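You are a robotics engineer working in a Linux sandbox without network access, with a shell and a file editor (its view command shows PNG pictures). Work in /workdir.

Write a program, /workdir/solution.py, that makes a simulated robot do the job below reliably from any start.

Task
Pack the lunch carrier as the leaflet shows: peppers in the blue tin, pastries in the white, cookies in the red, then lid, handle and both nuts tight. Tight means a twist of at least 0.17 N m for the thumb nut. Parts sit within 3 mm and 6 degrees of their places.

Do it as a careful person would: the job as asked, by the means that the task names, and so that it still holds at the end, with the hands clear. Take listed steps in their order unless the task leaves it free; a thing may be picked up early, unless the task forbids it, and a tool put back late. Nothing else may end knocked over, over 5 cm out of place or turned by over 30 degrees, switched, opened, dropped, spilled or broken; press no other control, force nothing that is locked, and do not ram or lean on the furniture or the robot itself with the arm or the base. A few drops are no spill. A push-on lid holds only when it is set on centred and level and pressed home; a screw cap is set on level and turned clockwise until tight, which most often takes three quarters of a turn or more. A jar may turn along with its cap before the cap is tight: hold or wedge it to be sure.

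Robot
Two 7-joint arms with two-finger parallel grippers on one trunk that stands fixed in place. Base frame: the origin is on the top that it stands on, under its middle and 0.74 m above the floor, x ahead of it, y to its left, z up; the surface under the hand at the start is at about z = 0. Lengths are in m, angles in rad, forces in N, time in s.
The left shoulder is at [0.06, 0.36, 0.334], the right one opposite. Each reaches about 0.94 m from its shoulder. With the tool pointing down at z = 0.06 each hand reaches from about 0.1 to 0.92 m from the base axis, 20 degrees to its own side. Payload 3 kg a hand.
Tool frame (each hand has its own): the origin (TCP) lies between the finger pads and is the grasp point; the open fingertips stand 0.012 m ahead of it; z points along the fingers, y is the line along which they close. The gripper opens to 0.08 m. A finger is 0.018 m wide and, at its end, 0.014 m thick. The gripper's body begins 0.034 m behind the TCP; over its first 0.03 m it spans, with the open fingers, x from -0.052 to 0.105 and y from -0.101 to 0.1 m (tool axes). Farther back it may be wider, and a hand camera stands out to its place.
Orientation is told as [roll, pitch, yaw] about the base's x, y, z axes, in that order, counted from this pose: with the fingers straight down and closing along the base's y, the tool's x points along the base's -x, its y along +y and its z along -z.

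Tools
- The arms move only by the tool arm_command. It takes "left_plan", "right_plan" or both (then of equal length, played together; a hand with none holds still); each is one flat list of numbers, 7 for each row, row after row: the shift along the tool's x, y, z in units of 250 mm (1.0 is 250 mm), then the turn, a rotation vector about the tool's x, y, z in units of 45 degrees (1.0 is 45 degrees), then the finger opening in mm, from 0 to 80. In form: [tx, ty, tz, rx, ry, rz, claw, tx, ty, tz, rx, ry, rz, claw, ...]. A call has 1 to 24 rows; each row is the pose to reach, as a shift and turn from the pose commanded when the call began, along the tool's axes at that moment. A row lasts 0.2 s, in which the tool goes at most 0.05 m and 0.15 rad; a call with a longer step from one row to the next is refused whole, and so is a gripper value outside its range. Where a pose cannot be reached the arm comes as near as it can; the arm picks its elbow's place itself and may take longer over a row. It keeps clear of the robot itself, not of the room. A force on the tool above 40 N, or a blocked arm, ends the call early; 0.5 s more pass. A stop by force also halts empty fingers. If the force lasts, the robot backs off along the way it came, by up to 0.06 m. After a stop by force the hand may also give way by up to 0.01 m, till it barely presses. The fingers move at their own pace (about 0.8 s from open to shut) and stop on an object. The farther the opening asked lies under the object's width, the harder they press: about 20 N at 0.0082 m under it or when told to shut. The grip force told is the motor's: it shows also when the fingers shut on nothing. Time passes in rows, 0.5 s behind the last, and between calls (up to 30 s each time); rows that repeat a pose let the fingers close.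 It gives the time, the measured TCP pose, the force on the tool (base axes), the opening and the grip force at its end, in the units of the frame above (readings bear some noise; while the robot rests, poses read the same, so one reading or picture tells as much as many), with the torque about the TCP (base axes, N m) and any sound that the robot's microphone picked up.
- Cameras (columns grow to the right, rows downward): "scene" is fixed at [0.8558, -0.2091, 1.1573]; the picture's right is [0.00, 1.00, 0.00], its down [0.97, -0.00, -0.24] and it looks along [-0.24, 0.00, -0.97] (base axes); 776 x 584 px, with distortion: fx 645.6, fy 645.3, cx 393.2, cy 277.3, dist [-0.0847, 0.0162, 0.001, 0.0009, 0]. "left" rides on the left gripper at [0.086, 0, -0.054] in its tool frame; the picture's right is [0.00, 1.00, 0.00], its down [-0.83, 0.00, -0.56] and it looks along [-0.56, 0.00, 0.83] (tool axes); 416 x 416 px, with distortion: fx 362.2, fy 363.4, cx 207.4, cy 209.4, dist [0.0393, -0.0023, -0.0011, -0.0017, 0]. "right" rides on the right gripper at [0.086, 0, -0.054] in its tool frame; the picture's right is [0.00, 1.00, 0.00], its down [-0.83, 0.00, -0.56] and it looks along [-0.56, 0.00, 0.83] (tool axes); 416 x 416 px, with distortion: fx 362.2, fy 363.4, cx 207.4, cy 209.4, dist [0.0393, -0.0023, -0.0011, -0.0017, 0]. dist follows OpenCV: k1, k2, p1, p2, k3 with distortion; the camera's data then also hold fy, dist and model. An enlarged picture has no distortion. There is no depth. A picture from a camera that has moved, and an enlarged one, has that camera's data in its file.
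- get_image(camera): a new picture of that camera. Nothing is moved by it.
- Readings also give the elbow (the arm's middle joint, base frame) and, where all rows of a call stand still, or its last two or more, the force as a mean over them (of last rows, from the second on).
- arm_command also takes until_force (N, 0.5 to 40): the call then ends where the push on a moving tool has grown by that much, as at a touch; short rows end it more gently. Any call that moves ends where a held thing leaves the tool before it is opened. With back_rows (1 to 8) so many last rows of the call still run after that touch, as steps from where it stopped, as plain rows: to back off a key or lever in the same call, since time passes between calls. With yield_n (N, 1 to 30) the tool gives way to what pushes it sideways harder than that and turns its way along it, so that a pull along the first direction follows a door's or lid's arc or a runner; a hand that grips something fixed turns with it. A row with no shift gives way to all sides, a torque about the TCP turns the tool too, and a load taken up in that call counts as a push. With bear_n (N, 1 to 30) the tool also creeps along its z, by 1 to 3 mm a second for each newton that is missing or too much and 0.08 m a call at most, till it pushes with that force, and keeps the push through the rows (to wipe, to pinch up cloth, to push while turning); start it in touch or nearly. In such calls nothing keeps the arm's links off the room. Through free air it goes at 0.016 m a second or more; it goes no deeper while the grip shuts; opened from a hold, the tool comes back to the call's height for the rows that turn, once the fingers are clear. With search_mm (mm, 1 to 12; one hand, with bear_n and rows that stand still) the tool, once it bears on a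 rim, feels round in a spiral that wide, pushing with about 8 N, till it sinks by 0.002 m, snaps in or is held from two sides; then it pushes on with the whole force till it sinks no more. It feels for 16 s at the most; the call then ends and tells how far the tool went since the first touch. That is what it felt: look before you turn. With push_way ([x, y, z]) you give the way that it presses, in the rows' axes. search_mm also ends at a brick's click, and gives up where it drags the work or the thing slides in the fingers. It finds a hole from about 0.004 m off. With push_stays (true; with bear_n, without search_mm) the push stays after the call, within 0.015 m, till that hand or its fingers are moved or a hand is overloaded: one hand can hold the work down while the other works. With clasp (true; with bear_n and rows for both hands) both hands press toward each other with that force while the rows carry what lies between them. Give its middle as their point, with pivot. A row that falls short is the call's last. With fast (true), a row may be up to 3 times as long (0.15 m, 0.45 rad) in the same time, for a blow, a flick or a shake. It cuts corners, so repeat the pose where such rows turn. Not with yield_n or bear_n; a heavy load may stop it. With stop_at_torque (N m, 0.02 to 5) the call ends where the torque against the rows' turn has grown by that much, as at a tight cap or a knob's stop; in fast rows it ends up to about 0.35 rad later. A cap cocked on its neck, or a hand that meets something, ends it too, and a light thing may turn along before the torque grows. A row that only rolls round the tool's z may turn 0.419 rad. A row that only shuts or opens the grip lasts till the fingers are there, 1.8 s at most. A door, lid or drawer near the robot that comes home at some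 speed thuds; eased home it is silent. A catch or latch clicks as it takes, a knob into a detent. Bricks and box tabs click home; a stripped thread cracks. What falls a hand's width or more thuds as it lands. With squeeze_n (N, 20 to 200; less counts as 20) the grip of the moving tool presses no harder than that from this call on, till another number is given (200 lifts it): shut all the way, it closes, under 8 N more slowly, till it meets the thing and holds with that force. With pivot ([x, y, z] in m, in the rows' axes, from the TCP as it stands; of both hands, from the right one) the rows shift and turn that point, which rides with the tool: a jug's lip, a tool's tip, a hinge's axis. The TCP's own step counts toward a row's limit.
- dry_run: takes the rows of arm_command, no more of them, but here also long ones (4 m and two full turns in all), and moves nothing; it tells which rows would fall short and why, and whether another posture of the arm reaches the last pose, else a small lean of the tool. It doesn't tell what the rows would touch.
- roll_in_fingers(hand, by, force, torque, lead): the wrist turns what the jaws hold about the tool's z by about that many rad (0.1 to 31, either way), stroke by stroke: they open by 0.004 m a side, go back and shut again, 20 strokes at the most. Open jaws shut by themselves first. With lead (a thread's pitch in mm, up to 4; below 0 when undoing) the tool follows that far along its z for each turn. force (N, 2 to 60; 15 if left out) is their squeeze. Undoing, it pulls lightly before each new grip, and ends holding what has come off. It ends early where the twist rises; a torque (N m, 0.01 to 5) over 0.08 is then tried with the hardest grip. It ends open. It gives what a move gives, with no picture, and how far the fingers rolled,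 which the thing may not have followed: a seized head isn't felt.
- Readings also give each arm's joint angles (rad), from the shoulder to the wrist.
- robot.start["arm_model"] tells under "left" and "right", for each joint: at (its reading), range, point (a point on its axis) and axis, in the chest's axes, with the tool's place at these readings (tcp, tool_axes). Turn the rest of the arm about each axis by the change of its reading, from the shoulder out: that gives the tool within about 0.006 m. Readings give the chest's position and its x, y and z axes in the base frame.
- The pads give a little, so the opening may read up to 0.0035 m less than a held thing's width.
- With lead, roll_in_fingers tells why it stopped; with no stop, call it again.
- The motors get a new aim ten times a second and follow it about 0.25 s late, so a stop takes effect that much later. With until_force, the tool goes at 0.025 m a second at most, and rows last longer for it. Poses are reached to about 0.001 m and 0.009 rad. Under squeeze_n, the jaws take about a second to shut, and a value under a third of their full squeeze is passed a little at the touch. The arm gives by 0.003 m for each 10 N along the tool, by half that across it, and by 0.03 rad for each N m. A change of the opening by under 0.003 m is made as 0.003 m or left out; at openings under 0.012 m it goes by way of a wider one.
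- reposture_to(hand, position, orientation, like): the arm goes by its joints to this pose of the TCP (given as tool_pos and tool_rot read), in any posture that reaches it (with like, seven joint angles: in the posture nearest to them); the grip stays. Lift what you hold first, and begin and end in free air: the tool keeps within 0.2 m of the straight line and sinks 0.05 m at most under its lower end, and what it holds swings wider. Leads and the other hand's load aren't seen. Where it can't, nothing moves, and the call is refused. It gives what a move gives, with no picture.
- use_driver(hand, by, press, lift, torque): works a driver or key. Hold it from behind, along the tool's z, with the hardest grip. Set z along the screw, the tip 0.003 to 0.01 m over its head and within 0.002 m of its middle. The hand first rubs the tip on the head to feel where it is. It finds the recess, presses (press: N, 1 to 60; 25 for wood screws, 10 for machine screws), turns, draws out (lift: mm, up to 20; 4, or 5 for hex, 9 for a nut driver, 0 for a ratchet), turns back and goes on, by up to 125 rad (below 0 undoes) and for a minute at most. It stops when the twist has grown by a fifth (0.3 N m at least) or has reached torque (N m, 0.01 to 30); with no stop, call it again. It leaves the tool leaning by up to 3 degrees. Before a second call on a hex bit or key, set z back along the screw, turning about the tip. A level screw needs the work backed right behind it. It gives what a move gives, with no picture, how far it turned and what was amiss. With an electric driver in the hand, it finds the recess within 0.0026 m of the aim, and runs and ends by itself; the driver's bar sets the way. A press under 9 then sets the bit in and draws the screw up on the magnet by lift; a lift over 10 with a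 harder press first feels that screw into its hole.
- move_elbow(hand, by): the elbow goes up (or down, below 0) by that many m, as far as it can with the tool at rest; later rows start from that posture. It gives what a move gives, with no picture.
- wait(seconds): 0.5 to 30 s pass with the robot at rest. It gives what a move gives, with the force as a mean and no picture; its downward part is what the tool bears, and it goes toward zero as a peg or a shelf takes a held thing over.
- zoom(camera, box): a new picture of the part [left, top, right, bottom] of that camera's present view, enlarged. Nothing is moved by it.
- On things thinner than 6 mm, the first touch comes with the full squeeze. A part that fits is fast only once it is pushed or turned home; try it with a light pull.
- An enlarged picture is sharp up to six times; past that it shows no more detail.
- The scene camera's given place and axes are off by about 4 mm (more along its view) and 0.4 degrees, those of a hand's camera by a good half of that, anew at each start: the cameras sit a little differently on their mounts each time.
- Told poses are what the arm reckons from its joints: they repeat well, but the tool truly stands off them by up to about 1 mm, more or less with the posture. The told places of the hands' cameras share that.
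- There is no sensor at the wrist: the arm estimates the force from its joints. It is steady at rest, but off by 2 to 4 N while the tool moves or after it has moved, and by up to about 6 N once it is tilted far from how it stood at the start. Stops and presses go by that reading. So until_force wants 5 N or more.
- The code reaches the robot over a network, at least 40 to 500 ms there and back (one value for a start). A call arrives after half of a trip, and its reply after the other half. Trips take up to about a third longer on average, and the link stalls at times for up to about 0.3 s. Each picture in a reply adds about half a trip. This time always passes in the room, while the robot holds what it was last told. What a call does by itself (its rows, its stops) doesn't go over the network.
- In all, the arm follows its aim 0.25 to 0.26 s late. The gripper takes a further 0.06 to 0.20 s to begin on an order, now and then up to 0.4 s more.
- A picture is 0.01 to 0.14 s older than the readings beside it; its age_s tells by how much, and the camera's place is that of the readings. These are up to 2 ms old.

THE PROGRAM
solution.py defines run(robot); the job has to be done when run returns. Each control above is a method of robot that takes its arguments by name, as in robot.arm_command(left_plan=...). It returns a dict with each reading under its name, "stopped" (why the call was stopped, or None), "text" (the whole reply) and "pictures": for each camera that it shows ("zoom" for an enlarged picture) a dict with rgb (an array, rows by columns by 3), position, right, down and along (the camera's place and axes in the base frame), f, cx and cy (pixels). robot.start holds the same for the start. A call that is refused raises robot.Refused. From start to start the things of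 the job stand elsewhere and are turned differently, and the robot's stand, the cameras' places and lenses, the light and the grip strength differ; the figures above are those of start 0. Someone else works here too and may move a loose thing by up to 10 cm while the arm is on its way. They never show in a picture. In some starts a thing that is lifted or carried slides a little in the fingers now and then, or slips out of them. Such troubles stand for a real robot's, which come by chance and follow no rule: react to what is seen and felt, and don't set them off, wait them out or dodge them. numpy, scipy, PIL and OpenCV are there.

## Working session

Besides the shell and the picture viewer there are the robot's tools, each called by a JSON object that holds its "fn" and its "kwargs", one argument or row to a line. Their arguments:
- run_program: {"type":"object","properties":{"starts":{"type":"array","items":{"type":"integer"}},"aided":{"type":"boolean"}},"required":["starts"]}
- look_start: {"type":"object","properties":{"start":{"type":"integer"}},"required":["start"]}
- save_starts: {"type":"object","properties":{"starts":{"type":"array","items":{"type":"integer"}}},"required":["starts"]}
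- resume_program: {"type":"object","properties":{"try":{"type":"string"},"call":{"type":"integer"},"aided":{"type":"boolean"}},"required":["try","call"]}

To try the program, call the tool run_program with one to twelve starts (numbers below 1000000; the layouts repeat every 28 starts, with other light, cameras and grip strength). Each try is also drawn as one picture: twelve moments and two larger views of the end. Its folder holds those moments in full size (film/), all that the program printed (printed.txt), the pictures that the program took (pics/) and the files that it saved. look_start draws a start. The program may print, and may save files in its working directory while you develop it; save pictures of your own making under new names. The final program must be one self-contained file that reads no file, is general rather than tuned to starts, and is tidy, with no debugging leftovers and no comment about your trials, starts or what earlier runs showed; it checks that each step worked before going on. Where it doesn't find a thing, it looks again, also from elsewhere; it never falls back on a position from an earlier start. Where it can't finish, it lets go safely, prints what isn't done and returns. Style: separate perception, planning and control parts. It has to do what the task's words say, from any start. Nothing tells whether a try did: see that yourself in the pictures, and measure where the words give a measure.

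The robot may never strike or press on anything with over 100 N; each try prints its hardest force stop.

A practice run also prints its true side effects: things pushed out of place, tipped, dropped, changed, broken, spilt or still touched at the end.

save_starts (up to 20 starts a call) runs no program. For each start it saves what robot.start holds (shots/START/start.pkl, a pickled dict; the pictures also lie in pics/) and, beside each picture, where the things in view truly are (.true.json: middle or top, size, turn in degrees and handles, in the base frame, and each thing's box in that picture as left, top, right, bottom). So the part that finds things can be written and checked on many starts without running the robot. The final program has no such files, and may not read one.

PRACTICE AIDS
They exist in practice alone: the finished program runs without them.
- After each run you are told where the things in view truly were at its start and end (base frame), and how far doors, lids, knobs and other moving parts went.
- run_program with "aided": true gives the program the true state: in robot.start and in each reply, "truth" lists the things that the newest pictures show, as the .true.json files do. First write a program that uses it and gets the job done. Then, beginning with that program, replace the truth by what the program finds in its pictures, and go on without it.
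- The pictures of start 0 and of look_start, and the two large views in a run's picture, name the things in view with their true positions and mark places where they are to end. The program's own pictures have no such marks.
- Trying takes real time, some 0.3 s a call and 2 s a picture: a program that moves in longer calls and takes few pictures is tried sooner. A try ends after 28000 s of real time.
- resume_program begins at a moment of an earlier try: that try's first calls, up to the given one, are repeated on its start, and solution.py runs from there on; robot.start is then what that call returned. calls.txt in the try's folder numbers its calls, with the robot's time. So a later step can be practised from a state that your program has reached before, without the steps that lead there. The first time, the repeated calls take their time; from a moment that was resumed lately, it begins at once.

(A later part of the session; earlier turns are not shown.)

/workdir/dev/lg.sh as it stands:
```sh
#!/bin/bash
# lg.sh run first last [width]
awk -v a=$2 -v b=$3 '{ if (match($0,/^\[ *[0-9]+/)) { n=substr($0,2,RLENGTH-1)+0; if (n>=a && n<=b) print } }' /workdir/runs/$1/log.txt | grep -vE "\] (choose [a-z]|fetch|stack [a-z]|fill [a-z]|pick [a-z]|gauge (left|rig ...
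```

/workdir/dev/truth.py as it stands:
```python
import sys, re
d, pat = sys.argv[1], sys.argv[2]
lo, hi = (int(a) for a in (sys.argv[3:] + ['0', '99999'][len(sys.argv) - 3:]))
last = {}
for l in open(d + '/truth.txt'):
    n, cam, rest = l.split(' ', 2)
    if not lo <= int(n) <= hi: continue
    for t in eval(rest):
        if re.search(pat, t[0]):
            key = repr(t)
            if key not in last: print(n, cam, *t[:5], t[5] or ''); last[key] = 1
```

```bash
cd /workdir; bash dev/lg.sh 034_start59 128 142 330;  python3 dev/truth.py runs/034_start59 'white' 100 145 | cut -c1-150
```

```text
[ 129 240.0] fit025 gauge | pepper p=[ 491.69 -164.63 179.82] yaw=-134.6 tilt=1.0 q=0.76 d=[0.42 0.13 1.68] r=[ 0.44 -0.48 0. ] | blue tin p=[ 468.56 -187.88 4.3 ] yaw=90.2 tilt=0.0 q=0.75 d=[-0.4 0.11 -0. ] r=[ 0. 0. -0.11] slips [[0.0, 0.5, 1.7], [-0.6, 0.0, -0.2]] paint 1.00 cpu 0.9
[ 129 240.0] gauge -> load in tool [-1.42 0.13 32.95] nominal [-1.38 0. 33.55] rot [0.42 0.58 0.21] cpu 1.0
[ 130 248.1] arm {L: 8, U: 6.0} l [ 487.5 -169.3 53. ] h-134.4 F[-1. 0.9 1.5] Tz0.02 w37.3/7.8 
[ 131 249.0] arm {L: 1} l [ 487.4 -169.3 52.9] h-134.4 F[-1. 1.1 2. ] Tz0.02 w41.3/0.2 
[ 132 250.4] arm {L: 4} l [ 486.1 -168.7 218.6] h-134.4 F[ 0.7 0.6 -0.1] Tz0.29 w41.3/0.0 
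[ 134 253.2] arm {L: 11} l [ 522.8 -183.2 208.1] h150.2 F[-0.3 0.7 1.7] Tz0.37 w41.3/0.1 
[ 135 253.2] fit026 check | pepper p=[ 491.87 -165.32 9.46] yaw=-134.8 tilt=1.0 q=0.75 d=[ 0.94 0.02 -0.84] r=[-0.62 0.74 -0. ] | blue tin p=[ 468.82 -188.11 4.3 ] yaw=90.3 tilt=0.0 q=0.76 d=[ 0.26 -0.23 0. ] r=[-0. -0. 0.11] slips [[-0.4, 0.1, 0.2], [0.3, -0.0, -0.2]] paint 1.00 cpu 0.9
[ 135 253.2] confirm -> rel [ 22.68 -23.16 6. ] want (22.7, -22.7, 6.0) error 0.5 mm 0.0 deg cpu 1.0
[ 135 253.2] done packing a pepper
[ 135 253.2] ===== 6 packing a white tin
[ 136 257.6] arm {L: 12} l [637.2 12.5 363.9] h-130.0 F[-2.1 -1.9 -2.2] Tz0.07 w41.3/0.0 
[ 138 257.6] choose -> right pick [ 650.53 -574.85 47. ] h92 lean 0 release [ 524.61 -187.86 93.21] h90 lean 0 gripcost 0.0 cpu 0.4
[ 139 260.9] arm {R: 9} r [ 651.7 -574.5 116.5] h91.7 F[ 0.7 -0.3 0.5] Tz-0.15 w20.8/0.0 
[ 140 260.9] fit027 pick | white tin p=[ 595.12 -577.37 8. ] yaw=91.7 tilt=0.0 q=0.70 d=[ 0.37 -0.85 0. ] r=[ 0. 0. -0.03] slips [[0.0, 0.0, -0.8]] 
[ 141 264.1] arm {R: 4, U: 6.0} r [ 652.6 -574.9 64.5] h91.7 F[ 1.4 -0.9 0.9] Tz-0.21 w20.8/0.1 l changed by as much as was asked; 
[ 141 264.1] MISHAP in pick the fingers met something on their way down to the white tin
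[ 141 264.1] take_stock
[ 142 265.5] arm {R: 4} r [ 651.2 -575.7 216.3] h91.7 F[ 0.9 0.4 -1.3] Tz-0.16 w20.8/0.1 
[ 142 265.5] survey
100 left white food tin [0.595, -0.577, 0.03] 92.0 0 [0.008, 0.052] 
144 left white food tin [0.608, -0.528, 0.03] 91.0 0 [0.008, 0.052] 
```

```bash
cd /workdir; for d in runs/03[34]_*; do awk -v d=$d '/survey ->/{n=$2; on=1; next} /^\[/{on=0} on{ if (match($0,/q=0\.[0-9]+/)) { q=substr($0,RSTART+2,4)+0; if (q<0.56 && $0 !~ /mat|frame/) print d, n, $0 } }' $d/log.txt; done | sed 's/  */ /g' | cut -c6-110
```

```text
033_start17 213 cookie p=[ 733.15 -679.56 -0. ] yaw=0.0 tilt=0.0 q=0.49
033_start17 246 cookie p=[ 732.48 -680.23 -0. ] yaw=0.0 tilt=0.0 q=0.48
033_start17 265 cookie p=[ 733.01 -679.95 -0. ] yaw=0.0 tilt=0.0 q=0.50
033_start17 283 cookie p=[ 732.62 -680.22 -0. ] yaw=0.0 tilt=0.0 q=0.49
033_start17 299 cookie p=[ 733.01 -679.75 0. ] yaw=-0.0 tilt=0.0 q=0.47
033_start17 315 cookie p=[ 734.21 -679.69 0. ] yaw=-0.0 tilt=0.0 q=0.48
033_start26 365 pepper p=[ 466.53 -153.96 32.4 ] yaw=72.6 tilt=93.9 q=0.55
034_start56 24 pepper p=[640.91 -77.67 15.26] yaw=-96.2 tilt=79.4 q=0.44
034_start57 24 pepper p=[680.64 40.92 17.91] yaw=1.6 tilt=87.4 q=0.48
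034_start58 25 pepper p=[656.54 -78.09 15.95] yaw=-89.9 tilt=81.1 q=0.43
034_start59 263 cookie p=[ 759.71 -684.82 0. ] yaw=0.0 tilt=0.0 q=0.50
034_start59 292 cookie p=[ 736.61 -681.89 -0. ] yaw=0.0 tilt=0.0 q=0.49
034_start59 322 cookie p=[ 737.35 -682.13 0. ] yaw=0.0 tilt=0.0 q=0.50
034_start59 351 cookie p=[ 736.57 -682.09 0. ] yaw=0.0 tilt=0.0 q=0.47
034_start59 384 cookie p=[ 736.96 -682.94 -0. ] yaw=0.0 tilt=0.0 q=0.50
034_start60 24 white tin p=[ 644.17 -605.64 8. ] yaw=116.6 tilt=0.0 q=0.52
034_start60 24 pepper p=[682.58 -46.3 17.7 ] yaw=-4.1 tilt=86.6 q=0.46
034_start61 26 pepper p=[672.25 -83.38 15.26] yaw=-82.7 tilt=79.4 q=0.46
034_start64 24 pepper p=[641.06 256.03 8. ] yaw=-0.0 tilt=0.0 q=0.55
034_start64 24 pepper p=[675.99 59.11 19.04] yaw=-1.5 tilt=89.9 q=0.44
034_start64 49 pepper p=[676.49 58.83 18.91] yaw=-3.6 tilt=89.7 q=0.44
034_start66 31 cookie p=[ 830.04 -731.88 -0. ] yaw=0.0 tilt=0.0 q=0.51
034_start67 24 pepper p=[627.78 59.59 8. ] yaw=-0.0 tilt=0.0 q=0.55
034_start67 24 white tin p=[ 593.02 -574.31 8. ] yaw=87.7 tilt=0.0 q=0.52
034_start68 24 white tin p=[ 652.92 -620.56 8. ] yaw=112.3 tilt=0.0 q=0.55
034_start68 24 pepper p=[627.63 134.9 8. ] yaw=0.0 tilt=0.0 q=0.55
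034_start68 24 pepper p=[625.83 57.17 8. ] yaw=-0.0 tilt=0.0 q=0.54
```

```bash
cd /workdir; bash dev/lg.sh 034_start57 283 343 210 | grep -v elbow;  python3 dev/truth.py runs/034_start57 'pastry' 283 345 | cut -c1-150 | uniq -f 3
```

```text
[ 283 584.4] arm {L: 3, U: 6.0} l [641.6 235.5 29. ] h-150.2 F[-0.2 -1.9 1.5] Tz0.01 w63.2/0.1 
[ 284 585.9] arm {L: 1, sq: 20} l [641.6 235.5 29.1] h-150.2 F[ 0. -2.1 1.6] Tz0.01 w46.5/1.0 stopped in row 1 (left hand): the held thing left the tool; 
[ 285 586.9] arm {L: 2} l [641.5 235.6 54.1] h-150.2 F[ 0.8 -0.9 -0.5] Tz-0.01 w46.5/1.3 
[ 286 586.9] fit054 holds | pastry p=[639.08 233.94 32.9 ] yaw=-150.0 tilt=2.1 q=0.72 d=[-2.29 -1.35 -0.11] r=[-1.81 0.98 0.03] slips [[0.5, 0.4, 0.0]] paint 1.00 cpu 0.1
[ 286 586.9] pick -> True cpu 0.4
[ 286 586.9] set_down left 
[ 287 588.8] arm {L: 1} l [642.2 236.9 53.5] h-150.2 F[ 1.3 -0.8 -0.1] Tz-0.04 w46.5/0.8 
[ 288 590.3] arm {L: 2, U: 6.0} l [641.9 237. 29.6] h-150.2 F[-0.1 0.1 0. ] Tz0.02 w46.5/1.7 
[ 289 591.4] arm {L: 1} l [641.8 237. 29.6] h-150.2 F[ 0. -0.1 0.3] Tz0.02 w62.5/0.0 
[ 290 592.2] arm {L: 1} l [641.4 236.7 70.5] h-150.2 F[-0.8 -1.2 -0.2] Tz0.1 w62.5/0.0 
[ 290 592.2] choose -> none cpu 0.9
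[ 290 592.2] rearrange pastry
[ 291 592.2] choose -> left pick [639.81 235.34 29. ] h180 lean 32 release [639.81 235.34 29. ] h180 lean 32 gripcost 2.0 cpu 22.9
[ 292 618.1] arm {L: 6} l [639.5 236.3 74.8] h179.8 F[ 0.1 -2.6 0.7] Tz-0.23 w62.5/0.0 
[ 293 618.1] fit055 pick | pastry p=[642.27 236.91 8. ] yaw=180.0 tilt=0.0 q=0.53 d=[2.46 1.58 0. ] r=[-0. -0. -0.] slips [[0.0, 0.0, -1.7]] 
[ 294 621.0] arm {L: 3, U: 6.0} l [642.9 236.8 28.8] h179.9 F[ 0.8 -2.3 1.3] Tz0.05 w62.5/0.0 
[ 295 622.5] arm {L: 1, sq: 20} l [642.7 236.4 28.6] h179.9 F[ 0. -2.3 0.4] Tz-0.03 w46.2/1.4 stopped in row 1 (left hand): the held thing left the tool; 
[ 296 623.5] arm {L: 2} l [642.1 236. 53.3] h179.9 F[-0.9 -1.6 -0.4] Tz-0.19 w46.2/0.9 
[ 297 623.5] fit056 holds | pastry p=[639.79 235.82 34.68] yaw=179.8 tilt=1.4 q=0.66 d=[-1.69 -0.02 1.97] r=[-0.88 1.04 -0.25] slips [[0.4, 0.1, -0.5]] paint 1.00 cpu 0.1
[ 297 623.5] pick -> True cpu 0.4
[ 297 623.5] set_down left 
[ 298 624.6] arm {L: 1} l [641.6 235.6 51.6] h-179.6 F[-0.5 -1.2 0.3] Tz-0.07 w46.2/1.4 
[ 299 626.2] arm {L: 2, U: 6.0} l [642.3 235.2 27.8] h-179.2 F[ 0. -0.7 3.2] Tz0.14 w46.2/1.1 
[ 300 627.2] arm {L: 1} l [642.2 235.2 27.6] h-179.2 F[-0.3 -0.9 1.7] Tz0.11 w63.2/0.0 
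[ 301 628.0] arm {L: 1} l [641.8 235.3 68.1] h-179.2 F[ 1.3 -1.8 0.6] Tz-0.13 w63.2/0.2 
[ 301 628.0] choose -> none cpu 0.8
[ 301 628.0] rearrange pastry
[ 302 628.0] choose -> left pick [639.81 235.34 29. ] h-150 lean 32 release [639.81 235.34 29. ] h-150 lean 32 gripcost 2.0 cpu 19.1
[ 303 649.5] arm {L: 4} l [639.8 235.4 73.4] h-149.8 F[ 0. -1.3 1.4] Tz-0.23 w63.2/0.1 
[ 304 649.5] fit057 pick | pastry p=[641.39 234.75 8. ] yaw=-150.0 tilt=0.0 q=0.55 d=[ 1.58 -0.59 0. ] r=[-0. 0. -0.] slips [[0.0, 0.0, -1.4]] 
[ 305 652.2] arm {L: 3, U: 6.0} l [641.7 235. 29.3] h-150.0 F[-0.5 -2. 2.1] Tz-0.12 w63.2/0.1 
[ 306 653.5] arm {L: 1, sq: 20} l [641.6 234.9 28.9] h-150.0 F[-0.4 -2.4 1.9] Tz-0.14 w46.0/1.8 
[ 307 654.5] arm {L: 2} l [641.7 234.4 54.8] h-150.0 F[ 0.5 -2.5 0.1] Tz-0.2 w46.0/1.7 
[ 308 654.5] fit058 holds | pastry p=[639.55 233.16 35.29] yaw=-150.0 tilt=1.0 q=0.61 d=[-1.79 -1.02 1.38] r=[-0.59 0.98 -0.01] slips [[0.4, 0.2, -0.3]] paint 1.00 cpu 0.1
[ 308 654.5] pick -> True cpu 0.4
[ 308 654.5] set_down left 
[ 309 655.6] arm {L: 1} l [641.5 236.8 52.2] h-150.0 F[-0.3 -2.6 1.6] Tz-0.14 w46.0/2.0 
[ 310 657.2] arm {L: 2, U: 6.0} l [641.7 236.4 28.7] h-150.0 F[ 1.5 -1.9 2.9] Tz-0.16 w45.9/1.4 
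[ 311 658.2] arm {L: 1} l [641.6 236.4 28.7] h-150.0 F[ 1.6 -2.4 2.8] Tz-0.19 w63.0/0.1 
[ 312 659.0] arm {L: 1} l [641.5 235.9 68.9] h-150.0 F[ 1.5 -1.3 1.7] Tz-0.07 w63.0/0.1 
[ 312 659.0] choose -> none cpu 0.9
[ 312 659.0] rearrange pastry
[ 313 659.0] choose -> left pick [639.81 235.34 29. ] h-120 lean 32 release [639.81 235.34 29. ] h-120 lean 32 gripcost 2.0 cpu 19.1
[ 314 681.4] arm {L: 4} l [640.5 234. 74.6] h-120.1 F[-0.6 -0.7 1.6] Tz-0.15 w63.0/0.2 
[ 315 681.4] fit059 pick | pastry p=[642.6 237.45 8. ] yaw=-120.0 tilt=0.0 q=0.58 d=[2.79 2.11 0. ] r=[ 0. -0. 0.] slips [[0.0, -0.0, -2.0]] 
[ 316 684.9] arm {L: 3, U: 6.0} l [643. 237.3 29. ] h-120.1 F[-0.1 -0.6 2.2] Tz-0.04 w63.0/0.1 
[ 317 686.5] arm {L: 1, sq: 20} l [643. 237.3 28.9] h-120.1 F[-0.1 -0.6 2.2] Tz-0.03 w46.3/0.9 stopped in row 1 (left hand): the held thing left the tool; 
[ 318 687.5] arm {L: 2} l [642.5 237.3 53.6] h-120.1 F[-1. -1.1 0.3] Tz-0.12 w46.3/1.8 
[ 319 687.5] fit060 holds | pastry p=[641.57 235.45 35.16] yaw=-120.1 tilt=3.7 q=0.69 d=[-0.61 -1.16 2.44] r=[-3.37 1.54 -0.09] slips [[-0.1, 0.4, -0.6]] paint 1.00 cpu 0.1
[ 319 687.5] pick -> True cpu 0.3
[ 319 687.5] set_down left 
[ 320 688.6] arm {L: 1} l [640.4 236.4 51.6] h-119.8 F[-0.2 -2. 0.5] Tz-0.17 w46.3/1.0 
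[ 321 690.2] arm {L: 2, U: 6.0} l [640.5 236.2 28.1] h-119.9 F[ 0.4 -2.1 2.5] Tz-0.09 w46.3/1.6 
[ 322 691.2] arm {L: 1} l [640.2 236.2 27.8] h-119.8 F[-0.5 -1.5 0.9] Tz-0.16 w63.3/0.1 
[ 323 692.0] arm {L: 1} l [639.9 236.3 66.9] h-119.7 F[-1. -2.2 0.3] Tz-0.09 w63.3/0.1 
[ 323 692.0] MISHAP in fetch no pastry could be taken up
[ 323 692.0] take_stock
[ 324 693.4] arm {L: 4} l [639.6 235.4 220.2] h-119.7 F[ 0.4 -0.6 1. ] Tz-0.23 w63.3/0.0 
[ 324 693.4] survey
[ 325 698.3] arm {L: 17, R: 17} l [399.1 150.4 461.7] h0.1 F[2. 0.5 0.4] Tz0.04 w63.3/0.1 r [ 307.5 -419.8 485.4] h0.1 F[0.8 0. 0.6] Tz0.05 w20.7/0.1 
[ 328 700.5] arm {L: 6, R: 6} l [561.1 249.4 356.7] h-0.3 F[-1.3 -2. 2.8] Tz-0.06 w63.3/0.0 r [ 520.5 -279.3 426.9] h0.1 F[ 2.2 -0.3 0.6] Tz-0.09 w20.7/0.1 
[ 331 703.5] arm {L: 6, R: 6} l [560.1 29.6 356.8] h-0.3 F[ 1.1 -0.4 0.9] Tz0.04 w63.3/0.2 r [ 540.8 -519.4 427.6] h-0.1 F[ 0.5 -0.2 0.3] Tz-0.06 w20.7/0.0 
[ 333 703.5] survey -> 
[ 333 703.5] choose -> none cpu 0.7
[ 333 703.5] rearrange pastry
[ 335 703.5] choose -> left pick [639.33 235.58 29. ] h45 lean 0 release [639.87 190.49 29. ] h30 lean 0 gripcost 0.0 cpu 16.8
[ 336 736.5] arm {L: 9} l [639.4 235.2 74.4] h44.9 F[-0.9 -1.6 1.8] Tz-0.11 w63.3/0.2 
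[ 337 736.5] fit061 pick | pastry p=[639.71 233.73 8. ] yaw=45.0 tilt=0.0 q=0.79 d=[ 0.38 -1.86 0. ] r=[-0. 0. 0.] slips [[-0.0, 0.0, -0.8]] 
[ 338 739.2] arm {L: 3, U: 6.0} l [640.1 234. 29.8] h44.9 F[-0.2 -1.2 3. ] Tz-0.06 w63.3/0.0 
[ 339 740.5] arm {L: 1, sq: 20} l [640. 234.1 29.6] h44.9 F[-0.1 -0.9 2.8] Tz-0.04 w46.7/0.0 
[ 340 741.5] arm {L: 2} l [639.6 234.3 54.3] h44.9 F[ 1.2 -0.7 0.9] Tz-0.08 w46.7/0.1 
[ 341 741.5] fit062 holds | pastry p=[638.6 233.92 29.07] yaw=45.0 tilt=1.0 q=0.11 d=[-0.49 -0.06 -3.63] r=[ 0.05 1.01 -0. ] slips [[1.0, -0.8, 0.8]] paint 0.10 cpu 0.1
[ 341 741.5] MISHAP in pick the pastry is not in the fingers
[ 341 741.5] take_stock
[ 342 741.5] fit063 holds | pastry p=[638.39 233.58 29.11] yaw=45.0 tilt=0.6 q=0.11 d=[-0.77 -0.4 -3.59] r=[0.07 0.6 0. ] slips [[0.9, -0.7, 0.8]] paint 0.10 cpu 0.1
[ 343 743.0] arm {L: 1} l [639.7 234.2 54.1] h44.9 F[ 1.3 -0.3 1.1] Tz-0.07 w50.7/0.0 
286 left coiled pastry [0.509, -0.15, 0.071] 103.0 0 [0.06, 0.081] 
286 left coiled pastry [0.641, 0.236, 0.044] -151.0 0 [0.033, 0.054] 
293 left coiled pastry [0.642, 0.237, 0.019] -151.0 0 [0.008, 0.029] 
297 left coiled pastry [0.641, 0.236, 0.043] -151.0 0 [0.033, 0.054] 
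304 left coiled pastry [0.641, 0.236, 0.019] -150.0 0 [0.008, 0.029] 
308 left coiled pastry [0.641, 0.235, 0.044] -150.0 0 [0.034, 0.055] 
315 left coiled pastry [0.642, 0.237, 0.019] -150.0 0 [0.008, 0.029] 
319 left coiled pastry [0.642, 0.237, 0.043] -150.0 0 [0.033, 0.054] 
326 left coiled pastry [0.64, 0.236, 0.019] -150.0 0 [0.008, 0.029] 
337 left coiled pastry [0.64, 0.232, 0.019] -150.0 0 [0.008, 0.029] 
341 left coiled pastry [0.629, 0.139, 0.019] -146.0 0 [0.008, 0.029] 
```

```bash
cd /workdir; grep -nE "choose|=====|rearrange|MISHAP" runs/034_start57/log.txt | sed "s/  */ /g" | awk -F'[][]' '{split($2,a," "); if (a[1]>=215 && a[1]<=380) print}' | grep -vE "choose [a-z]" | cut -c1-170; bash dev/lg.sh 034_start57 236 246 250 | head -30; ls runs/034_start57/state*; grep -A16 "333.*survey ->" runs/034_start57/log.txt | cut -c1-90
```

```text
315:[ 218 419.6] choose -> left pick [552.36 -22.04 29. ] h-105 lean 6 release [ 508.74 -156.38 81.2 ] h-93 lean 6 gripcost 0 cpu 0.7
336:[ 233 441.9] ===== 8 packing a pastry
340:[ 233 441.9] choose -> none cpu 0.7
341:[ 233 441.9] rearrange pastry
343:[ 235 441.9] choose -> left pick [644.7 211.73 29. ] h-75 lean 0 release [639.81 235.34 29. ] h-60 lean 0 gripcost 0.0 cpu 14.8
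358:[ 245 473.0] choose -> none cpu 0.7
359:[ 245 473.0] rearrange pastry
361:[ 246 473.0] choose -> left pick [639.81 235.34 29. ] h-90 lean 0 release [639.81 235.34 29. ] h-90 lean 0 gripcost 0.0 cpu 15.8
376:[ 256 501.3] choose -> none cpu 0.7
377:[ 256 501.3] rearrange pastry
379:[ 257 501.3] choose -> left pick [639.81 235.34 29. ] h-120 lean 0 release [639.81 235.34 29. ] h-120 lean 0 gripcost 0.0 cpu 15.0
395:[ 268 528.7] choose -> none cpu 0.8
396:[ 268 528.7] rearrange pastry
398:[ 269 528.7] choose -> left pick [639.81 235.34 29. ] h180 lean 0 release [639.81 235.34 29. ] h180 lean 0 gripcost 0.0 cpu 16.9
413:[ 279 558.9] choose -> none cpu 0.8
414:[ 279 558.9] rearrange pastry
416:[ 280 558.9] choose -> left pick [639.81 235.34 29. ] h-150 lean 0 release [639.81 235.34 29. ] h-150 lean 0 gripcost 0.0 cpu 20.2
431:[ 290 592.2] choose -> none cpu 0.9
432:[ 290 592.2] rearrange pastry
434:[ 291 592.2] choose -> left pick [639.81 235.34 29. ] h180 lean 32 release [639.81 235.34 29. ] h180 lean 32 gripcost 2.0 cpu 22.9
449:[ 301 628.0] choose -> none cpu 0.8
450:[ 301 628.0] rearrange pastry
452:[ 302 628.0] choose -> left pick [639.81 235.34 29. ] h-150 lean 32 release [639.81 235.34 29. ] h-150 lean 32 gripcost 2.0 cpu 19.1
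467:[ 312 659.0] choose -> none cpu 0.9
468:[ 312 659.0] rearrange pastry
470:[ 313 659.0] choose -> left pick [639.81 235.34 29. ] h-120 lean 32 release [639.81 235.34 29. ] h-120 lean 32 gripcost 2.0 cpu 19.1
484:[ 323 692.0] MISHAP in fetch no pastry could be taken up
516:[ 333 703.5] choose -> none cpu 0.7
517:[ 333 703.5] rearrange pastry
519:[ 335 703.5] choose -> left pick [639.33 235.58 29. ] h45 lean 0 release [639.87 190.49 29. ] h30 lean 0 gripcost 0.0 cpu 16.8
527:[ 341 741.5] MISHAP in pick the pastry is not in the fingers
563:[ 357 773.0] choose -> right pick [622.14 141.02 29. ] h165 lean 6 release [ 505.16 -199.2 81.2 ] h87 lean 6 gripcost 0 cpu 0.8
586:[ 374 802.4] ===== 9 packing a red tin
590:[ 376 802.4] choose -> right pick [ 408.89 -436.89 40. ] h35 lean 16 release [ 562.49 -181.95 124.2 ] h86 lean 16 gripcost 5.333333333333333 cpu 0.3
[ 236 462.6] arm {L: 11} l [646.1 210.3 75.5] h-74.9 F[ 1. -0.2 -1.3] Tz0.02 w63.2/0.1 
[ 237 462.6] fit045 pick | pastry p=[645.02 212.18 8. ] yaw=-75.0 tilt=0.0 q=0.78 d=[0.31 0.45 0. ] r=[-0. -0. -0.] slips [[-0.0, -0.0, -1.4]] 
[ 238 465.5] arm {L: 3, U: 6.0} l [644.6 212.2 28.2] h-75.3 F[0.3 0.3 0.7] Tz-0.01 w63.2/0.0 
[ 239 467.1] arm {L: 1, sq: 20} l [644.4 212.1 28. ] h-75.3 F[0.5 0.3 0.8] Tz0.0 w46.4/1.4 
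[ 240 468.1] arm {L: 2} l [644.6 212.7 53.2] h-75.3 F[ 1.3 0.1 -1.6] Tz-0.04 w46.4/1.6 
[ 241 468.1] fit046 holds | pastry p=[645.42 210.2 32.19] yaw=-75.0 tilt=2.7 q=0.69 d=[ 0.86 -2.93 -1.02] r=[ 2.57 0.3 -0.01] slips [[-0.5, 0.6, 0.2]] paint 1.00 cpu 0.1
[ 241 468.1] pick -> True cpu 0.4
[ 241 468.1] set_down left 
[ 242 469.4] arm {L: 2} l [638. 239. 53.7] h-60.0 F[ 0.7 -0.7 0.4] Tz-0.09 w46.4/1.8 
[ 243 471.0] arm {L: 2, U: 6.0} l [637.9 238.3 29.7] h-60.3 F[-0.2 0. 1.9] Tz-0.01 w46.4/0.7 
[ 244 472.2] arm {L: 1} l [637.9 238.3 29.8] h-60.3 F[-0.5 0.3 2. ] Tz0.0 w63.4/0.1 
[ 245 473.0] arm {L: 1} l [637. 238.5 70.3] h-60.3 F[ 0.8 -0.1 0.9] Tz-0.17 w63.4/0.1 
[ 245 473.0] choose -> none cpu 0.7
[ 245 473.0] rearrange pastry
[ 246 473.0] choose -> left pick [639.81 235.34 29. ] h-90 lean 0 release [639.81 235.34 29. ] h-90 lean 0 gripcost 0.0 cpu 15.8
runs/034_start57/state01.txt
runs/034_start57/state02.txt
runs/034_start57/state03.txt
runs/034_start57/state04.txt
runs/034_start57/state05.txt
runs/034_start57/state06.txt
runs/034_start57/state07.txt
runs/034_start57/state08.txt
runs/034_start57/state09.txt
runs/034_start57/state10.txt
runs/034_start57/state11.txt
runs/034_start57/state12.txt
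runs/034_start57/state13.txt
runs/034_start57/state14.txt
runs/034_start57/state15.txt
runs/034_start57/state16.txt
runs/034_start57/state17.txt
runs/034_start57/state18.txt
runs/034_start57/state19.txt
runs/034_start57/state20.txt
[ 333  703.5] survey -> 
food mat p=[520.44 100.63   0.  ] yaw=0.1 tilt=0.0 q=0.84
tin mat p=[ 511.27 -472.34   -0.01] yaw=-3.7 tilt=0.0 q=0.65
leaflet p=[336.06  75.91   0.  ] yaw=3.4 tilt=0.0 q=0.85
lid p=[ 426.78 -558.98    8.  ] yaw=-0.0 tilt=0.0 q=0.90
cookie p=[391.92 260.18   8.  ] yaw=-0.0 tilt=0.0 q=0.88
cookie p=[486.19 211.85   8.  ] yaw=-0.0 tilt=0.0 q=0.87
nut p=[450.99 285.31   0.  ] yaw=0.0 tilt=0.0 q=0.86
cookie p=[538.2   66.37   8.  ] yaw=-0.0 tilt=0.0 q=0.86
cookie p=[477.12  57.39   8.  ] yaw=0.0 tilt=0.0 q=0.85
pastry p=[639.33 235.58   8.  ] yaw=0.0 tilt=0.0 q=0.83
nut p=[563.32 133.68   8.  ] yaw=0.0 tilt=0.0 q=0.81
handle p=[406.66  59.43   8.  ] yaw=89.9 tilt=0.0 q=0.78
red tin p=[ 377.55 -390.94    8.  ] yaw=34.6 tilt=0.0 q=0.75
frame p=[ 506.75 -178.53   -0.  ] yaw=86.6 tilt=0.0 q=0.66
blue tin p=[ 506.75 -178.53    4.3 ] yaw=86.6 tilt=0.0 q=0.78
pepper p=[ 485.57 -154.38   10.3 ] yaw=-48.5 tilt=0.0 q=0.81
```

```bash
cd /workdir; cat dev/mock.py | head -150; cat dev/mocks.sh
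```

```text
"""kinematic mock with min-norm IK: python3 dev/mock.py start"""
import sys, pickle, os, json, glob
sys.path.insert(0, '/workdir/dev'); import fk as FK
os.makedirs(f'/tmp/mock/{sys.argv[1]}', exist_ok=True); os.chdir(f'/tmp/mock/{sys.argv[1]}')
src = ''.join(open(f).read() for f in sorted(glob.glob('/workdir/src/[a-z]_*.py')))
exec(compile(src, 'all', 'exec'))
s = sys.argv[1]
DET = pickle.load(open(f'/workdir/v/det{s}.pkl', 'rb'))
def fit(bodies, views, *a, **k):
    for b in bodies: b.quality = 0.9
def fit_well(bodies, *a, **k): fit(bodies, None)
def paint_match(*a): return 1.0
def lug_support(*a): return 1.0
TABLE = []
def _lc(self, views):
    if not self.carrier:
        for k, v in DET.items(): setattr(self, k, [Body(t[0], Pose(t[1], t[2]), 0.8) for t in v])
        TABLE.append(self)
    return True
Table.locate_fixtures = lambda self, v: True; Table.locate_carrier = _lc; Table.locate_parts = lambda self, v: True
Crew.inspect = lambda self, body: self.look_round(body.centre, 0.24 + body.shape.radius)
Arm.stroke = lambda self, m, *a, f=Arm.stroke: (f(self, m, *a), 1)[1]
Arm.twist = lambda self, m: 1
STOP_AT, STATE = int(sys.argv[2]) if len(sys.argv) > 2 else 99, None
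exec(compile(open('/workdir/dev/wrap.py').read().replace("cv2.imwrite(", "0 and (").replace("pickle.dump(", "0 and ("), 'wrap', 'exec'))
MODEL = {k: {n: np.array(v, float) for n, v in FK.S['arm_model'][k].items()} for k in ('left', 'right')}
RANGE = MODEL['left']['range']
def rod(axis, a):
    K = np.array([[0, -axis[2], axis[1]], [axis[2], 0, -axis[0]], [-axis[1], axis[0], 0]]) / np.linalg.norm(axis)
    return np.eye(3) + np.sin(a) * K + (1 - np.cos(a)) * K @ K
def fk(side, q):
    m = MODEL[side]; R, p = np.eye(3), np.array([0, 0, 0.334]); pts, axes = [], []
    for i in range(7):
        pts.append(R @ m['point'][i] + p); axes.append(R @ m['axis'][i])
        r = rod(m['axis'][i], q[i] - m['at'][i]); p = p + R @ (m['point'][i] - r @ m['point'][i]); R = R @ r
    return np.array(pts), np.array(axes), Pose(R @ m['tcp'] + p, Rotation.from_matrix(R @ m['tool_axes'].T).as_matrix())
def follow(side, q, pose, null=None):
    for it in range(12):
        pts, ax, t = fk(side, q)
        e = np.r_[pose.p - t.p, turn_vector(pose.R @ t.R.T)]
        if np.abs(e).max() < 1e-4 and (it or null is None): break
        J = np.vstack([np.cross(ax, t.p - pts).T, ax.T]); W = np.ones(7)
        for _ in range(3):
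            Jp = (J * W).T @ np.linalg.inv((J * W) @ J.T + 1e-4 * np.eye(6)); dq = Jp @ e
            if null is not None and not it: dq = dq + (np.eye(7) - Jp @ J) @ null
            dq *= min(1, 0.12 / np.abs(dq).max())
            over = (q + dq < RANGE[:, 0]) | (q + dq > RANGE[:, 1])
            if not over.any(): break
            W[over] = 0
        q = np.clip(q + dq, RANGE[:, 0], RANGE[:, 1])
    return q, np.abs(e).max() < 3e-3
BALL = np.vstack([LINK_BALL])
INWARD = {k: -np.sign(MODEL[k]['axis'][5][1]) * (1 if k == 'left' else -1) for k in MODEL}
def links(side, q):
    p, a, t = fk(side, q)
    m = [np.linspace(p[0], p[2], 6)[1:], p[3] + np.outer((-.055, 0, .055), a[3]), np.linspace(p[4], p[4] + 0.384 * a[4] * (1 if side == 'left' else -1), 8), p[4] + FOREARM_BULGE @ (a[4] * (1 if side == 'left' else -1), a[5] * INWARD[side])]
    return (np.vstack(m)[:, None] + BALL).reshape(-1, 3)
STATS = dict(elbow=0, hinge=0, link=1, hand=1, repost=0)
class Robot:
    class Refused(Exception): pass
    def __init__(self):
        self.start = pickle.load(open(f'/workdir/shots/{s}/start.pkl', 'rb'))
        self.t = 0; self.w = dict(left=0.08, right=0.08)
        self.q = {k: np.array(self.start[f'{k}_joint angles']) for k in self.w}
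        self.pose = {k: Pose(self.start[f'{k}_tool_pos'], DOWN) for k in self.w}
        self.tall = None
    def reply(self):
        r = dict(self.start, time_s=self.t, stopped=None, text='')
        for k in self.w:
            r[f'{k}_tool_pos'] = self.pose[k].p; r[f'{k}_tool_rot'] = Rotation.from_matrix(self.pose[k].R @ DOWN).as_euler('xyz'); r[f'{k}_gripper_width'] = (self.w[k] or 0.0227); r[f'{k}_gripper_force'] = 20 * (self.w[k] == 0)
            r[f'{k}_joint angles'] = self.q[k].round(3).tolist()
        return r
    def arm_command(self, **kw):
        tall = Terrain([Body(t[0], Pose(t[1], t[2])) for t in DET['fixtures'] if t[0] == 'leaflet'] + (TABLE[0].carrier if TABLE else []), 6 * MM)
        for k in self.w:
            if f'{k}_plan' in kw:
                rows = np.array(kw[f'{k}_plan']).reshape(-1, 7); assert len(rows) <= 24
                base = last = self.pose[k]; worst = 1; short = 0; hand = 1
                for row in rows:
                    new = base @ Pose(row[:3] * 0.25, turn(row[3:6], 45 * DEG)); d, a = last.gap(new); last = new
                    assert d <= 0.05 and a <= 0.15 or d < 0.002 and a < 0.419, (d, a)
                    self.q[k], ok = follow(k, self.q[k], new); self.w[k] = row[6] * MM
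                    self.pose[k] = new if ok else fk(k, self.q[k])[2]; short += not ok
                    worst = min(worst, tall.gap(links(k, self.q[k])))
                    if new.p[0] < 0.42 and new.p[1] > -0.15: hand = min(hand, tall.gap(self.pose[k](hand_skin(0.04)[::3]) ))
                    STATS['hinge'] = max(STATS['hinge'], abs(np.sin(self.q[k][1]) * np.sin(self.q[k][2])))
                STATS['link'] = min(STATS['link'], worst)
                if worst < 0.005: print(f'[{CALLS[0]}] LINK', k, round(worst / MM), self.q[k], new.p)
                if hand < 0 and np.linalg.norm((new.p - TABLE[0].frame.pose.p)[:2]) > 0.1: print(f'[{CALLS[0]}] HAND', k, round(hand / MM), new.p)
                if short: print(f'[{CALLS[0]}] SHORT', k, short, self.q[k], new.p)
                self.t += (0.5 + 0.2 * len(rows)) / (('left_plan' in kw) + ('right_plan' in kw))
                if kw.get('until_force'): self.t += base.gap(new)[0] / 0.025
        d = np.linalg.norm(self.pose['left'].p - self.pose['right'].p)
        if d < 0.2: print(f'[{CALLS[0]}] CLOSE', d)
        return self.reply()
    def move_elbow(self, hand, by):
        q = self.q[hand]; STATS['elbow'] += 1; self.t += 1.2
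        for _ in range(8):
            tries = [follow(hand, q, self.pose[hand], np.eye(7)[2] * d) for d in (-0.1, 0.1)]
            q = max([q] + [t for t, ok in tries if ok], key=lambda t: fk(hand, t)[0][3][2])
        self.q[hand] = q
        return self.reply()
    def reposture_to(self, hand, position, orientation, like):
        self.q[hand] = np.array(like); STATS['repost'] += 1; self.t += 6
        return self.reply()
    def dry_run(self, **kw):
        (name, rows), = kw.items(); k = name[:-5]; q = self.q[k]; last = self.pose[k]
        for n, row in enumerate(np.reshape(rows, (-1, 7))):
            new = self.pose[k] @ Pose(row[:3] * 0.25, turn(row[3:6], 45 * DEG))
            for share in (0.33, 0.67, 1): q, ok = follow(k, q, last.toward(new, share))
            last = new
            if not ok: return dict(text=f'fall short row {n} {q} {new.p}')
        return dict(text='ok')
    def get_image(self, camera): return dict(self.reply(), pictures=self.start['pictures'])
    def zoom(self, camera, box): return dict(self.reply(), pictures={'zoom': self.start['pictures'][camera]})
    def wait(self, seconds): return self.reply()
t0 = time.process_time(); run(Robot()); print('start', s, 'cpu', round(time.process_time() - t0), {k: round(float(v), 3) for k, v in STATS.items()})
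#!/bin/bash
# mocks.sh stop starts...
export OMP_NUM_THREADS=1 OPENBLAS_NUM_THREADS=1
stop=$1; shift
printf '%s\n' "$@" | xargs -P 2 -I{} sh -c "timeout 250 python3 /workdir/dev/mock.py {} $stop > /tmp/m{}.txt 2>&1"
for s in "$@"; do echo "-- $s: $(grep -c '] rearrange' /tmp/mock/$s/log.txt) rearr, $(grep -c ' dry ' /tmp/mock/$s/log.txt) dry"; grep -v "is packed" /tmp/m$s.txt | head -12 | cut -c1-200; done
```

```bash
cd /workdir; bash dev/lg.sh 034_start58 440 463 190 | grep -v elbow; echo; bash dev/lg.sh 034_start58 524 576 150 | grep -v elbow
```

```text
[ 440 815.9] arm {L: 5} l [ 568.2 -137.2 166.9] h151.2 F[ 0. 0.4 -0.8] Tz-0.28 w24.4/21.1 
[ 441 818.9] arm {L: 8, sq: 22} l [ 568.3 -137.9 167.1] h-98.7 F[ 1.7 -1.1 0.1] Tz0.08 w23.2/21.3 
[ 442 820.7] arm {L: 5} l [ 568. -137. 166.8] h151.0 F[-2. 2.8 -0.8] Tz0.09 w22.8/20.7 
[ 443 823.9] arm {L: 8, sq: 22} l [ 568.8 -137.7 167.2] h-98.6 F[ 0.3 -1.1 -0.1] Tz-0.07 w24.4/21.1 
[ 444 825.7] arm {L: 5} l [ 568.2 -136.9 166.7] h151.1 F[ 1.6 0.5 -0.9] Tz-0.04 w24.4/20.6 
[ 445 828.9] arm {L: 8, sq: 22} l [ 568.7 -137.6 166.8] h-98.6 F[ 0.6 -1.3 -1.3] Tz0.01 w23.2/21.0 
[ 446 830.7] arm {L: 5} l [ 568.2 -136.7 166.4] h151.2 F[ 1.8 -1.9 -0.6] Tz0.03 w22.8/21.4 
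[ 447 833.9] arm {L: 8, sq: 22} l [ 568.7 -137.1 167.2] h-98.7 F[ 2.3 -0.5 -1.9] Tz0.19 w24.4/21.0 
[ 448 835.7] arm {L: 5} l [ 568.6 -136.6 167. ] h151.0 F[ 1.5 0.9 -1.2] Tz-0.01 w24.4/21.1 
[ 449 839.3] arm {L: 8, sq: 22} l [ 568.9 -137.5 167. ] h-98.7 F[ 2.5 -3.2 -1.6] Tz-0.01 w23.0/20.8 
[ 450 841.1] arm {L: 5} l [ 568.8 -136.6 166.4] h151.2 F[ 0.9 0.1 -1.3] Tz-0.08 w22.8/21.4 
[ 451 844.1] arm {L: 8, sq: 22} l [ 569.8 -136.3 166.9] h-98.5 F[ 3.3 -1. 0.3] Tz-0.21 w24.4/20.9 
[ 452 845.9] arm {L: 5} l [ 569.3 -136. 166.7] h151.6 F[ 3.6 1.9 -0.5] Tz-0.1 w24.4/21.2 
[ 453 849.5] arm {L: 8, sq: 22} l [ 568.6 -137.6 167.6] h-98.8 F[ 1.9 -2. -0.4] Tz-0.07 w22.8/20.6 
[ 454 851.3] arm {L: 5} l [ 569.2 -136.4 167.1] h151.0 F[ 3.9 0.5 -0.4] Tz-0.05 w22.8/21.0 
[ 455 854.7] arm {L: 8, sq: 22} l [ 570.4 -136.4 167.1] h-98.4 F[ 5.2 -0.4 -1.4] Tz0.09 w22.8/20.8 
[ 456 856.6] arm {L: 5} l [ 570.1 -135.5 166.3] h151.9 F[3.8 1.2 0.2] Tz-0.07 w22.8/20.8 
[ 457 860.4] arm {L: 8, sq: 22} l [ 570.1 -136.7 167.5] h-98.5 F[ 4.9 -0.8 -1.1] Tz-0.06 w24.4/21.2 
[ 458 862.1] arm {L: 5} l [ 569.7 -135.8 166.9] h151.3 F[ 5.5 1.4 -1.6] Tz-0.15 w24.2/20.5 
[ 459 865.7] arm {L: 8, sq: 22} l [ 569.5 -136.6 168. ] h-98.8 F[ 4.4 -1.6 0.4] Tz0.08 w23.7/21.1 
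[ 460 867.5] arm {L: 5} l [ 570.1 -135.9 166.9] h150.9 F[ 4.4 1.6 -0.7] Tz-0.05 w22.5/21.4 
[ 461 871.0] arm {L: 8, sq: 22} l [ 570.4 -136.5 168.6] h-98.8 F[ 5.1 -0.9 -0.2] Tz-0.04 w22.5/21.0 
[ 462 872.8] arm {L: 5} l [ 571.2 -135.4 168.1] h151.6 F[ 5.1 2.5 -1.1] Tz-0.08 w22.5/20.6 
[ 463 876.6] arm {L: 8, sq: 22} l [ 568.2 -136.5 168.1] h-99.1 F[ 0. 0.1 -0.2] Tz-0.19 w17.5/21.2 
[ 463 876.6] MISHAP in screw the nut is not between the fingers
[ 463 876.6] take_stock

[ 524 1004.9] arm {L: 8, sq: 22} l [ 457.6 -203.2 168.6] h-88.1 F[-2.7 -1.9 2.4] Tz0.03 w24.2/21.2 
[ 525 1006.7] arm {L: 5} l [ 458.2 -203.8 168. ] h161.2 F[ 0.1 -2.6 0.6] Tz0.02 w24.2/21.1 
[ 526 1009.8] arm {L: 8, sq: 22} l [ 457.7 -203.3 167.5] h-88.1 F[-4.1 -0.9 -1.6] Tz-0.08 w22.8/20.8 
[ 527 1011.5] arm {L: 5} l [ 458.3 -203.7 167.5] h161.4 F[-1.3 -1.6 -0.5] Tz-0.07 w22.8/21.2 
[ 528 1014.5] arm {L: 8, sq: 22} l [ 457.6 -203.3 167.5] h-88.3 F[-2.7 0. 0. ] Tz0.11 w24.4/21.0 
[ 529 1016.3] arm {L: 5} l [ 457.7 -203.8 167.2] h161.5 F[-0.2 -0.8 -0.3] Tz0.13 w24.4/20.5 
[ 529 1016.3] tighten left 
[ 530 1019.7] arm {L: 8, sq: 22} l [ 457.2 -203.8 167.7] h-88.1 F[-2.2 -1.9 -1.2] Tz0.06 w22.8/21.0 
[ 531 1021.3] arm {L: 4} l [ 457.2 -203.7 167.4] h-168.2 F[-4.8 -3.5 -0.1] Tz-0.05 w22.8/21.1 
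[ 532 1022.5] arm {L: 2} l [ 457.2 -203.7 167.4] h161.9 F[-3.3 -4. -0.2] Tz-0.16 w22.8/20.8 
[ 533 1025.7] arm {L: 8, sq: 22} l [ 457.3 -203.5 167.8] h-88.2 F[-3.3 -1.8 0.4] Tz-0.13 w24.4/21.1 
[ 534 1027.2] arm {L: 4} l [ 457.7 -203.8 167.5] h-168.7 F[-2.9 -1.5 0. ] Tz-0.03 w24.4/20.8 
[ 535 1028.4] arm {L: 2} l [ 457.8 -204.2 167.5] h161.2 F[-3.9 -2. -0.1] Tz0.03 w24.4/20.7 
[ 536 1031.6] arm {L: 8, sq: 22} l [ 457.5 -204.1 167.4] h-88.4 F[-1.1 -1.2 -0.9] Tz-0.09 w22.8/21.1 
[ 537 1033.2] arm {L: 4} l [ 457.6 -204.2 167.1] h-168.2 F[-3.7 -0.7 -0.8] Tz0.1 w22.8/20.9 
[ 538 1034.4] arm {L: 2} l [ 457.6 -204.2 167.1] h161.8 F[-2.6 -3.1 -0.6] Tz-0.07 w22.8/20.6 
[ 539 1037.7] arm {L: 8, sq: 22} l [ 457.5 -204. 167.6] h-88.0 F[-3.2 -3.6 -1.2] Tz0.01 w24.4/21.1 
[ 540 1039.4] arm {L: 4} l [ 458.4 -203.8 167.4] h-167.8 F[-0.6 -2.6 -1.7] Tz0.18 w22.8/21.1 
[ 541 1040.6] arm {L: 2} l [ 457.9 -203.8 167.4] h161.9 F[ 0.8 -2.1 -0.7] Tz-0.07 w24.4/20.8 
[ 541 1040.6] twist 
[ 542 1043.6] arm {L: 8, sq: 22} l [ 456.5 -203.7 167.1] h-88.7 F[-3.4 -1. -1.4] Tz-0.04 w23.5/21.2 
[ 543 1044.6] arm {L: 1} l [ 456.5 -203.6 167.1] h-92.9 F[-2.5 -3.1 -1.2] Tz0.25 w23.9/21.5 
[ 544 1045.6] arm {L: 1} l [ 456.6 -203.3 167.1] h-98.2 F[-3.2 -2.2 0.3] Tz0.19 w24.2/21.5 
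[ 545 1046.6] arm {L: 1} l [ 456.5 -204. 167.1] h-103.2 F[-2.3 -3.7 -0.7] Tz0.03 w24.4/20.6 
[ 546 1047.6] arm {L: 1} l [ 456.9 -203.4 167.2] h-108.4 F[-5.4 -0.6 0.3] Tz0.13 w24.2/21.1 
[ 547 1048.5] arm {L: 1} l [ 457.7 -203.3 167.2] h-113.5 F[-5.8 1.2 -0.6] Tz-0.08 w23.9/21.0 
[ 548 1049.5] arm {L: 1} l [ 457.5 -202.8 167.1] h-118.6 F[-2.3 -1.1 -1.3] Tz0.05 w23.5/20.8 
[ 549 1050.5] arm {L: 1} l [ 457.7 -203.7 167.2] h-123.5 F[-4.8 -1.3 -0.4] Tz-0.24 w22.8/20.8 
[ 550 1051.5] arm {L: 1} l [ 458.1 -203. 167.1] h-127.9 F[-1. -1.2 -0.4] Tz0.18 w22.8/21.3 
[ 551 1052.5] arm {L: 1} l [ 458.2 -203. 167.2] h-133.1 F[-0.9 -1.6 -1. ] Tz-0.01 w23.2/21.1 
[ 552 1053.7] arm {L: 1} l [ 458.2 -203. 167.1] h-133.4 F[-1.2 -1. -0.9] Tz-0.15 w30.4/0.0 
[ 552 1053.7] twist -> 0.14 cpu 0.1
[ 553 1056.1] arm {L: 5, sq: 22} l [ 457. -203.3 166.9] h-88.6 F[-3.4 -2. -1.9] Tz0.02 w23.2/21.1 
[ 554 1057.7] arm {L: 4} l [ 458.7 -203.8 167.2] h-168.6 F[ 1.6 -5. -0.8] Tz-0.03 w23.0/20.9 
[ 555 1058.8] arm {L: 2} l [ 457.8 -203.7 167.5] h161.5 F[-0.8 -3.5 -1.5] Tz-0.16 w24.4/21.1 
[ 555 1058.8] twist 
[ 556 1062.0] arm {L: 8, sq: 22} l [ 455.8 -203.8 167.1] h-88.4 F[-4.5 -0.2 -0.4] Tz0.12 w23.0/20.6 
[ 557 1063.0] arm {L: 1} l [ 455.6 -204.3 167. ] h-92.9 F[-3.5 -3.1 -2.3] Tz-0.02 w23.7/20.9 
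[ 558 1064.2] arm {L: 1} l [ 458.1 -203.1 167.1] h-93.5 F[-0.2 -0.8 -1.6] Tz-0.11 w30.6/0.1 
[ 558 1064.2] twist -> 0.09 cpu 0.0
[ 559 1066.1] arm {L: 4, sq: 22} l [ 456.4 -203.8 167. ] h-88.1 F[-4.7 -0.6 0.1] Tz-0.04 w23.0/21.0 
[ 560 1067.8] arm {L: 4} l [ 457.5 -203.2 167.1] h-168.5 F[-3.5 -3. -0.5] Tz-0.07 w23.2/20.6 
[ 561 1068.9] arm {L: 2} l [ 458.2 -203.8 167.3] h161.8 F[-2. -2.8 -1.2] Tz-0.3 w24.4/20.6 
[ 561 1068.9] twist 
[ 562 1072.3] arm {L: 8, sq: 22} l [ 455.9 -204.3 167.3] h-88.4 F[-4.6 -1.6 -1. ] Tz0.04 w23.0/21.1 
[ 563 1073.3] arm {L: 1} l [ 456.3 -204.5 167.5] h-93.0 F[-5.2 -2. -2. ] Tz0.2 w23.5/20.7 
[ 564 1075.9] arm {L: 1} l [ 455.2 -204.3 166.7] h-92.9 F[-0.2 -1.4 -2. ] Tz0.07 w30.6/0.0 
[ 564 1075.9] twist -> 0.13 cpu 0.0
[ 565 1078.2] arm {L: 4, sq: 22} l [ 455.6 -204.2 166.9] h-88.6 F[-3.7 -0.9 -0.1] Tz0.01 w23.0/21.1 
[ 566 1079.7] arm {L: 4} l [ 458.4 -203.9 167.3] h-168.9 F[-0.6 -5.5 -1.6] Tz-0.07 w23.7/21.0 
[ 567 1080.9] arm {L: 2} l [ 457.8 -203.6 167.2] h161.6 F[-1. -4.7 -0.3] Tz0.26 w24.4/21.3 
[ 567 1080.9] twist 
[ 568 1084.3] arm {L: 8, sq: 22} l [ 455.4 -204.8 168. ] h-88.0 F[-6.4 -0.7 -1. ] Tz0.0 w22.5/21.2 
[ 569 1085.2] arm {L: 1} l [ 456.2 -202.7 168. ] h-92.4 F[-6.5 1.6 0.4] Tz0.19 w22.8/21.0 
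[ 570 1087.9] arm {L: 1} l [ 454.7 -202.5 167.2] h-91.9 F[-1.9 -1.9 -1.1] Tz-0.18 w30.6/0.1 
[ 570 1087.9] twist -> 0.37 cpu 0.0
[ 571 1088.9] arm {L: 1} l [ 454.7 -202.5 167.1] h-91.9 F[-1.8 -1.9 -1.1] Tz-0.17 w30.6/0.1 
[ 572 1090.1] arm {L: 2} l [ 458.4 -203. 216.9] h-93.1 F[-1. -0.5 -0.3] Tz-0.15 w30.6/0.0 
[ 574 1093.3] arm {R: 9} r [ 382. -388.2 363.4] h60.1 F[ 3.4 -1.7 0.2] Tz0.29 w38.0/0.1 
[ 575 1093.3] fit093 check | nut p=[ 453.51 -208.24 153.92] yaw=36.7 tilt=1.7 q=0.63 d=[-3.96 -5.78 2.11] r=[-1.3 -1.07 0.01] | frame p=[ 511.03 -163.
[ 575 1093.3] MISHAP in screw the nut does not sit in its place
[ 575 1093.3] take_stock
[ 575 1093.3] survey
[ 576 1099.7] arm {L: 14, R: 14} l [397.3 149.7 461. ] h0.0 F[-0.8 -2.3 -1.7] Tz-0.2 w30.6/0.0 r [ 307.5 -419.8 485. ] h0.2 F[ 1.7 0.4 -1.6] Tz0.13 w3
```

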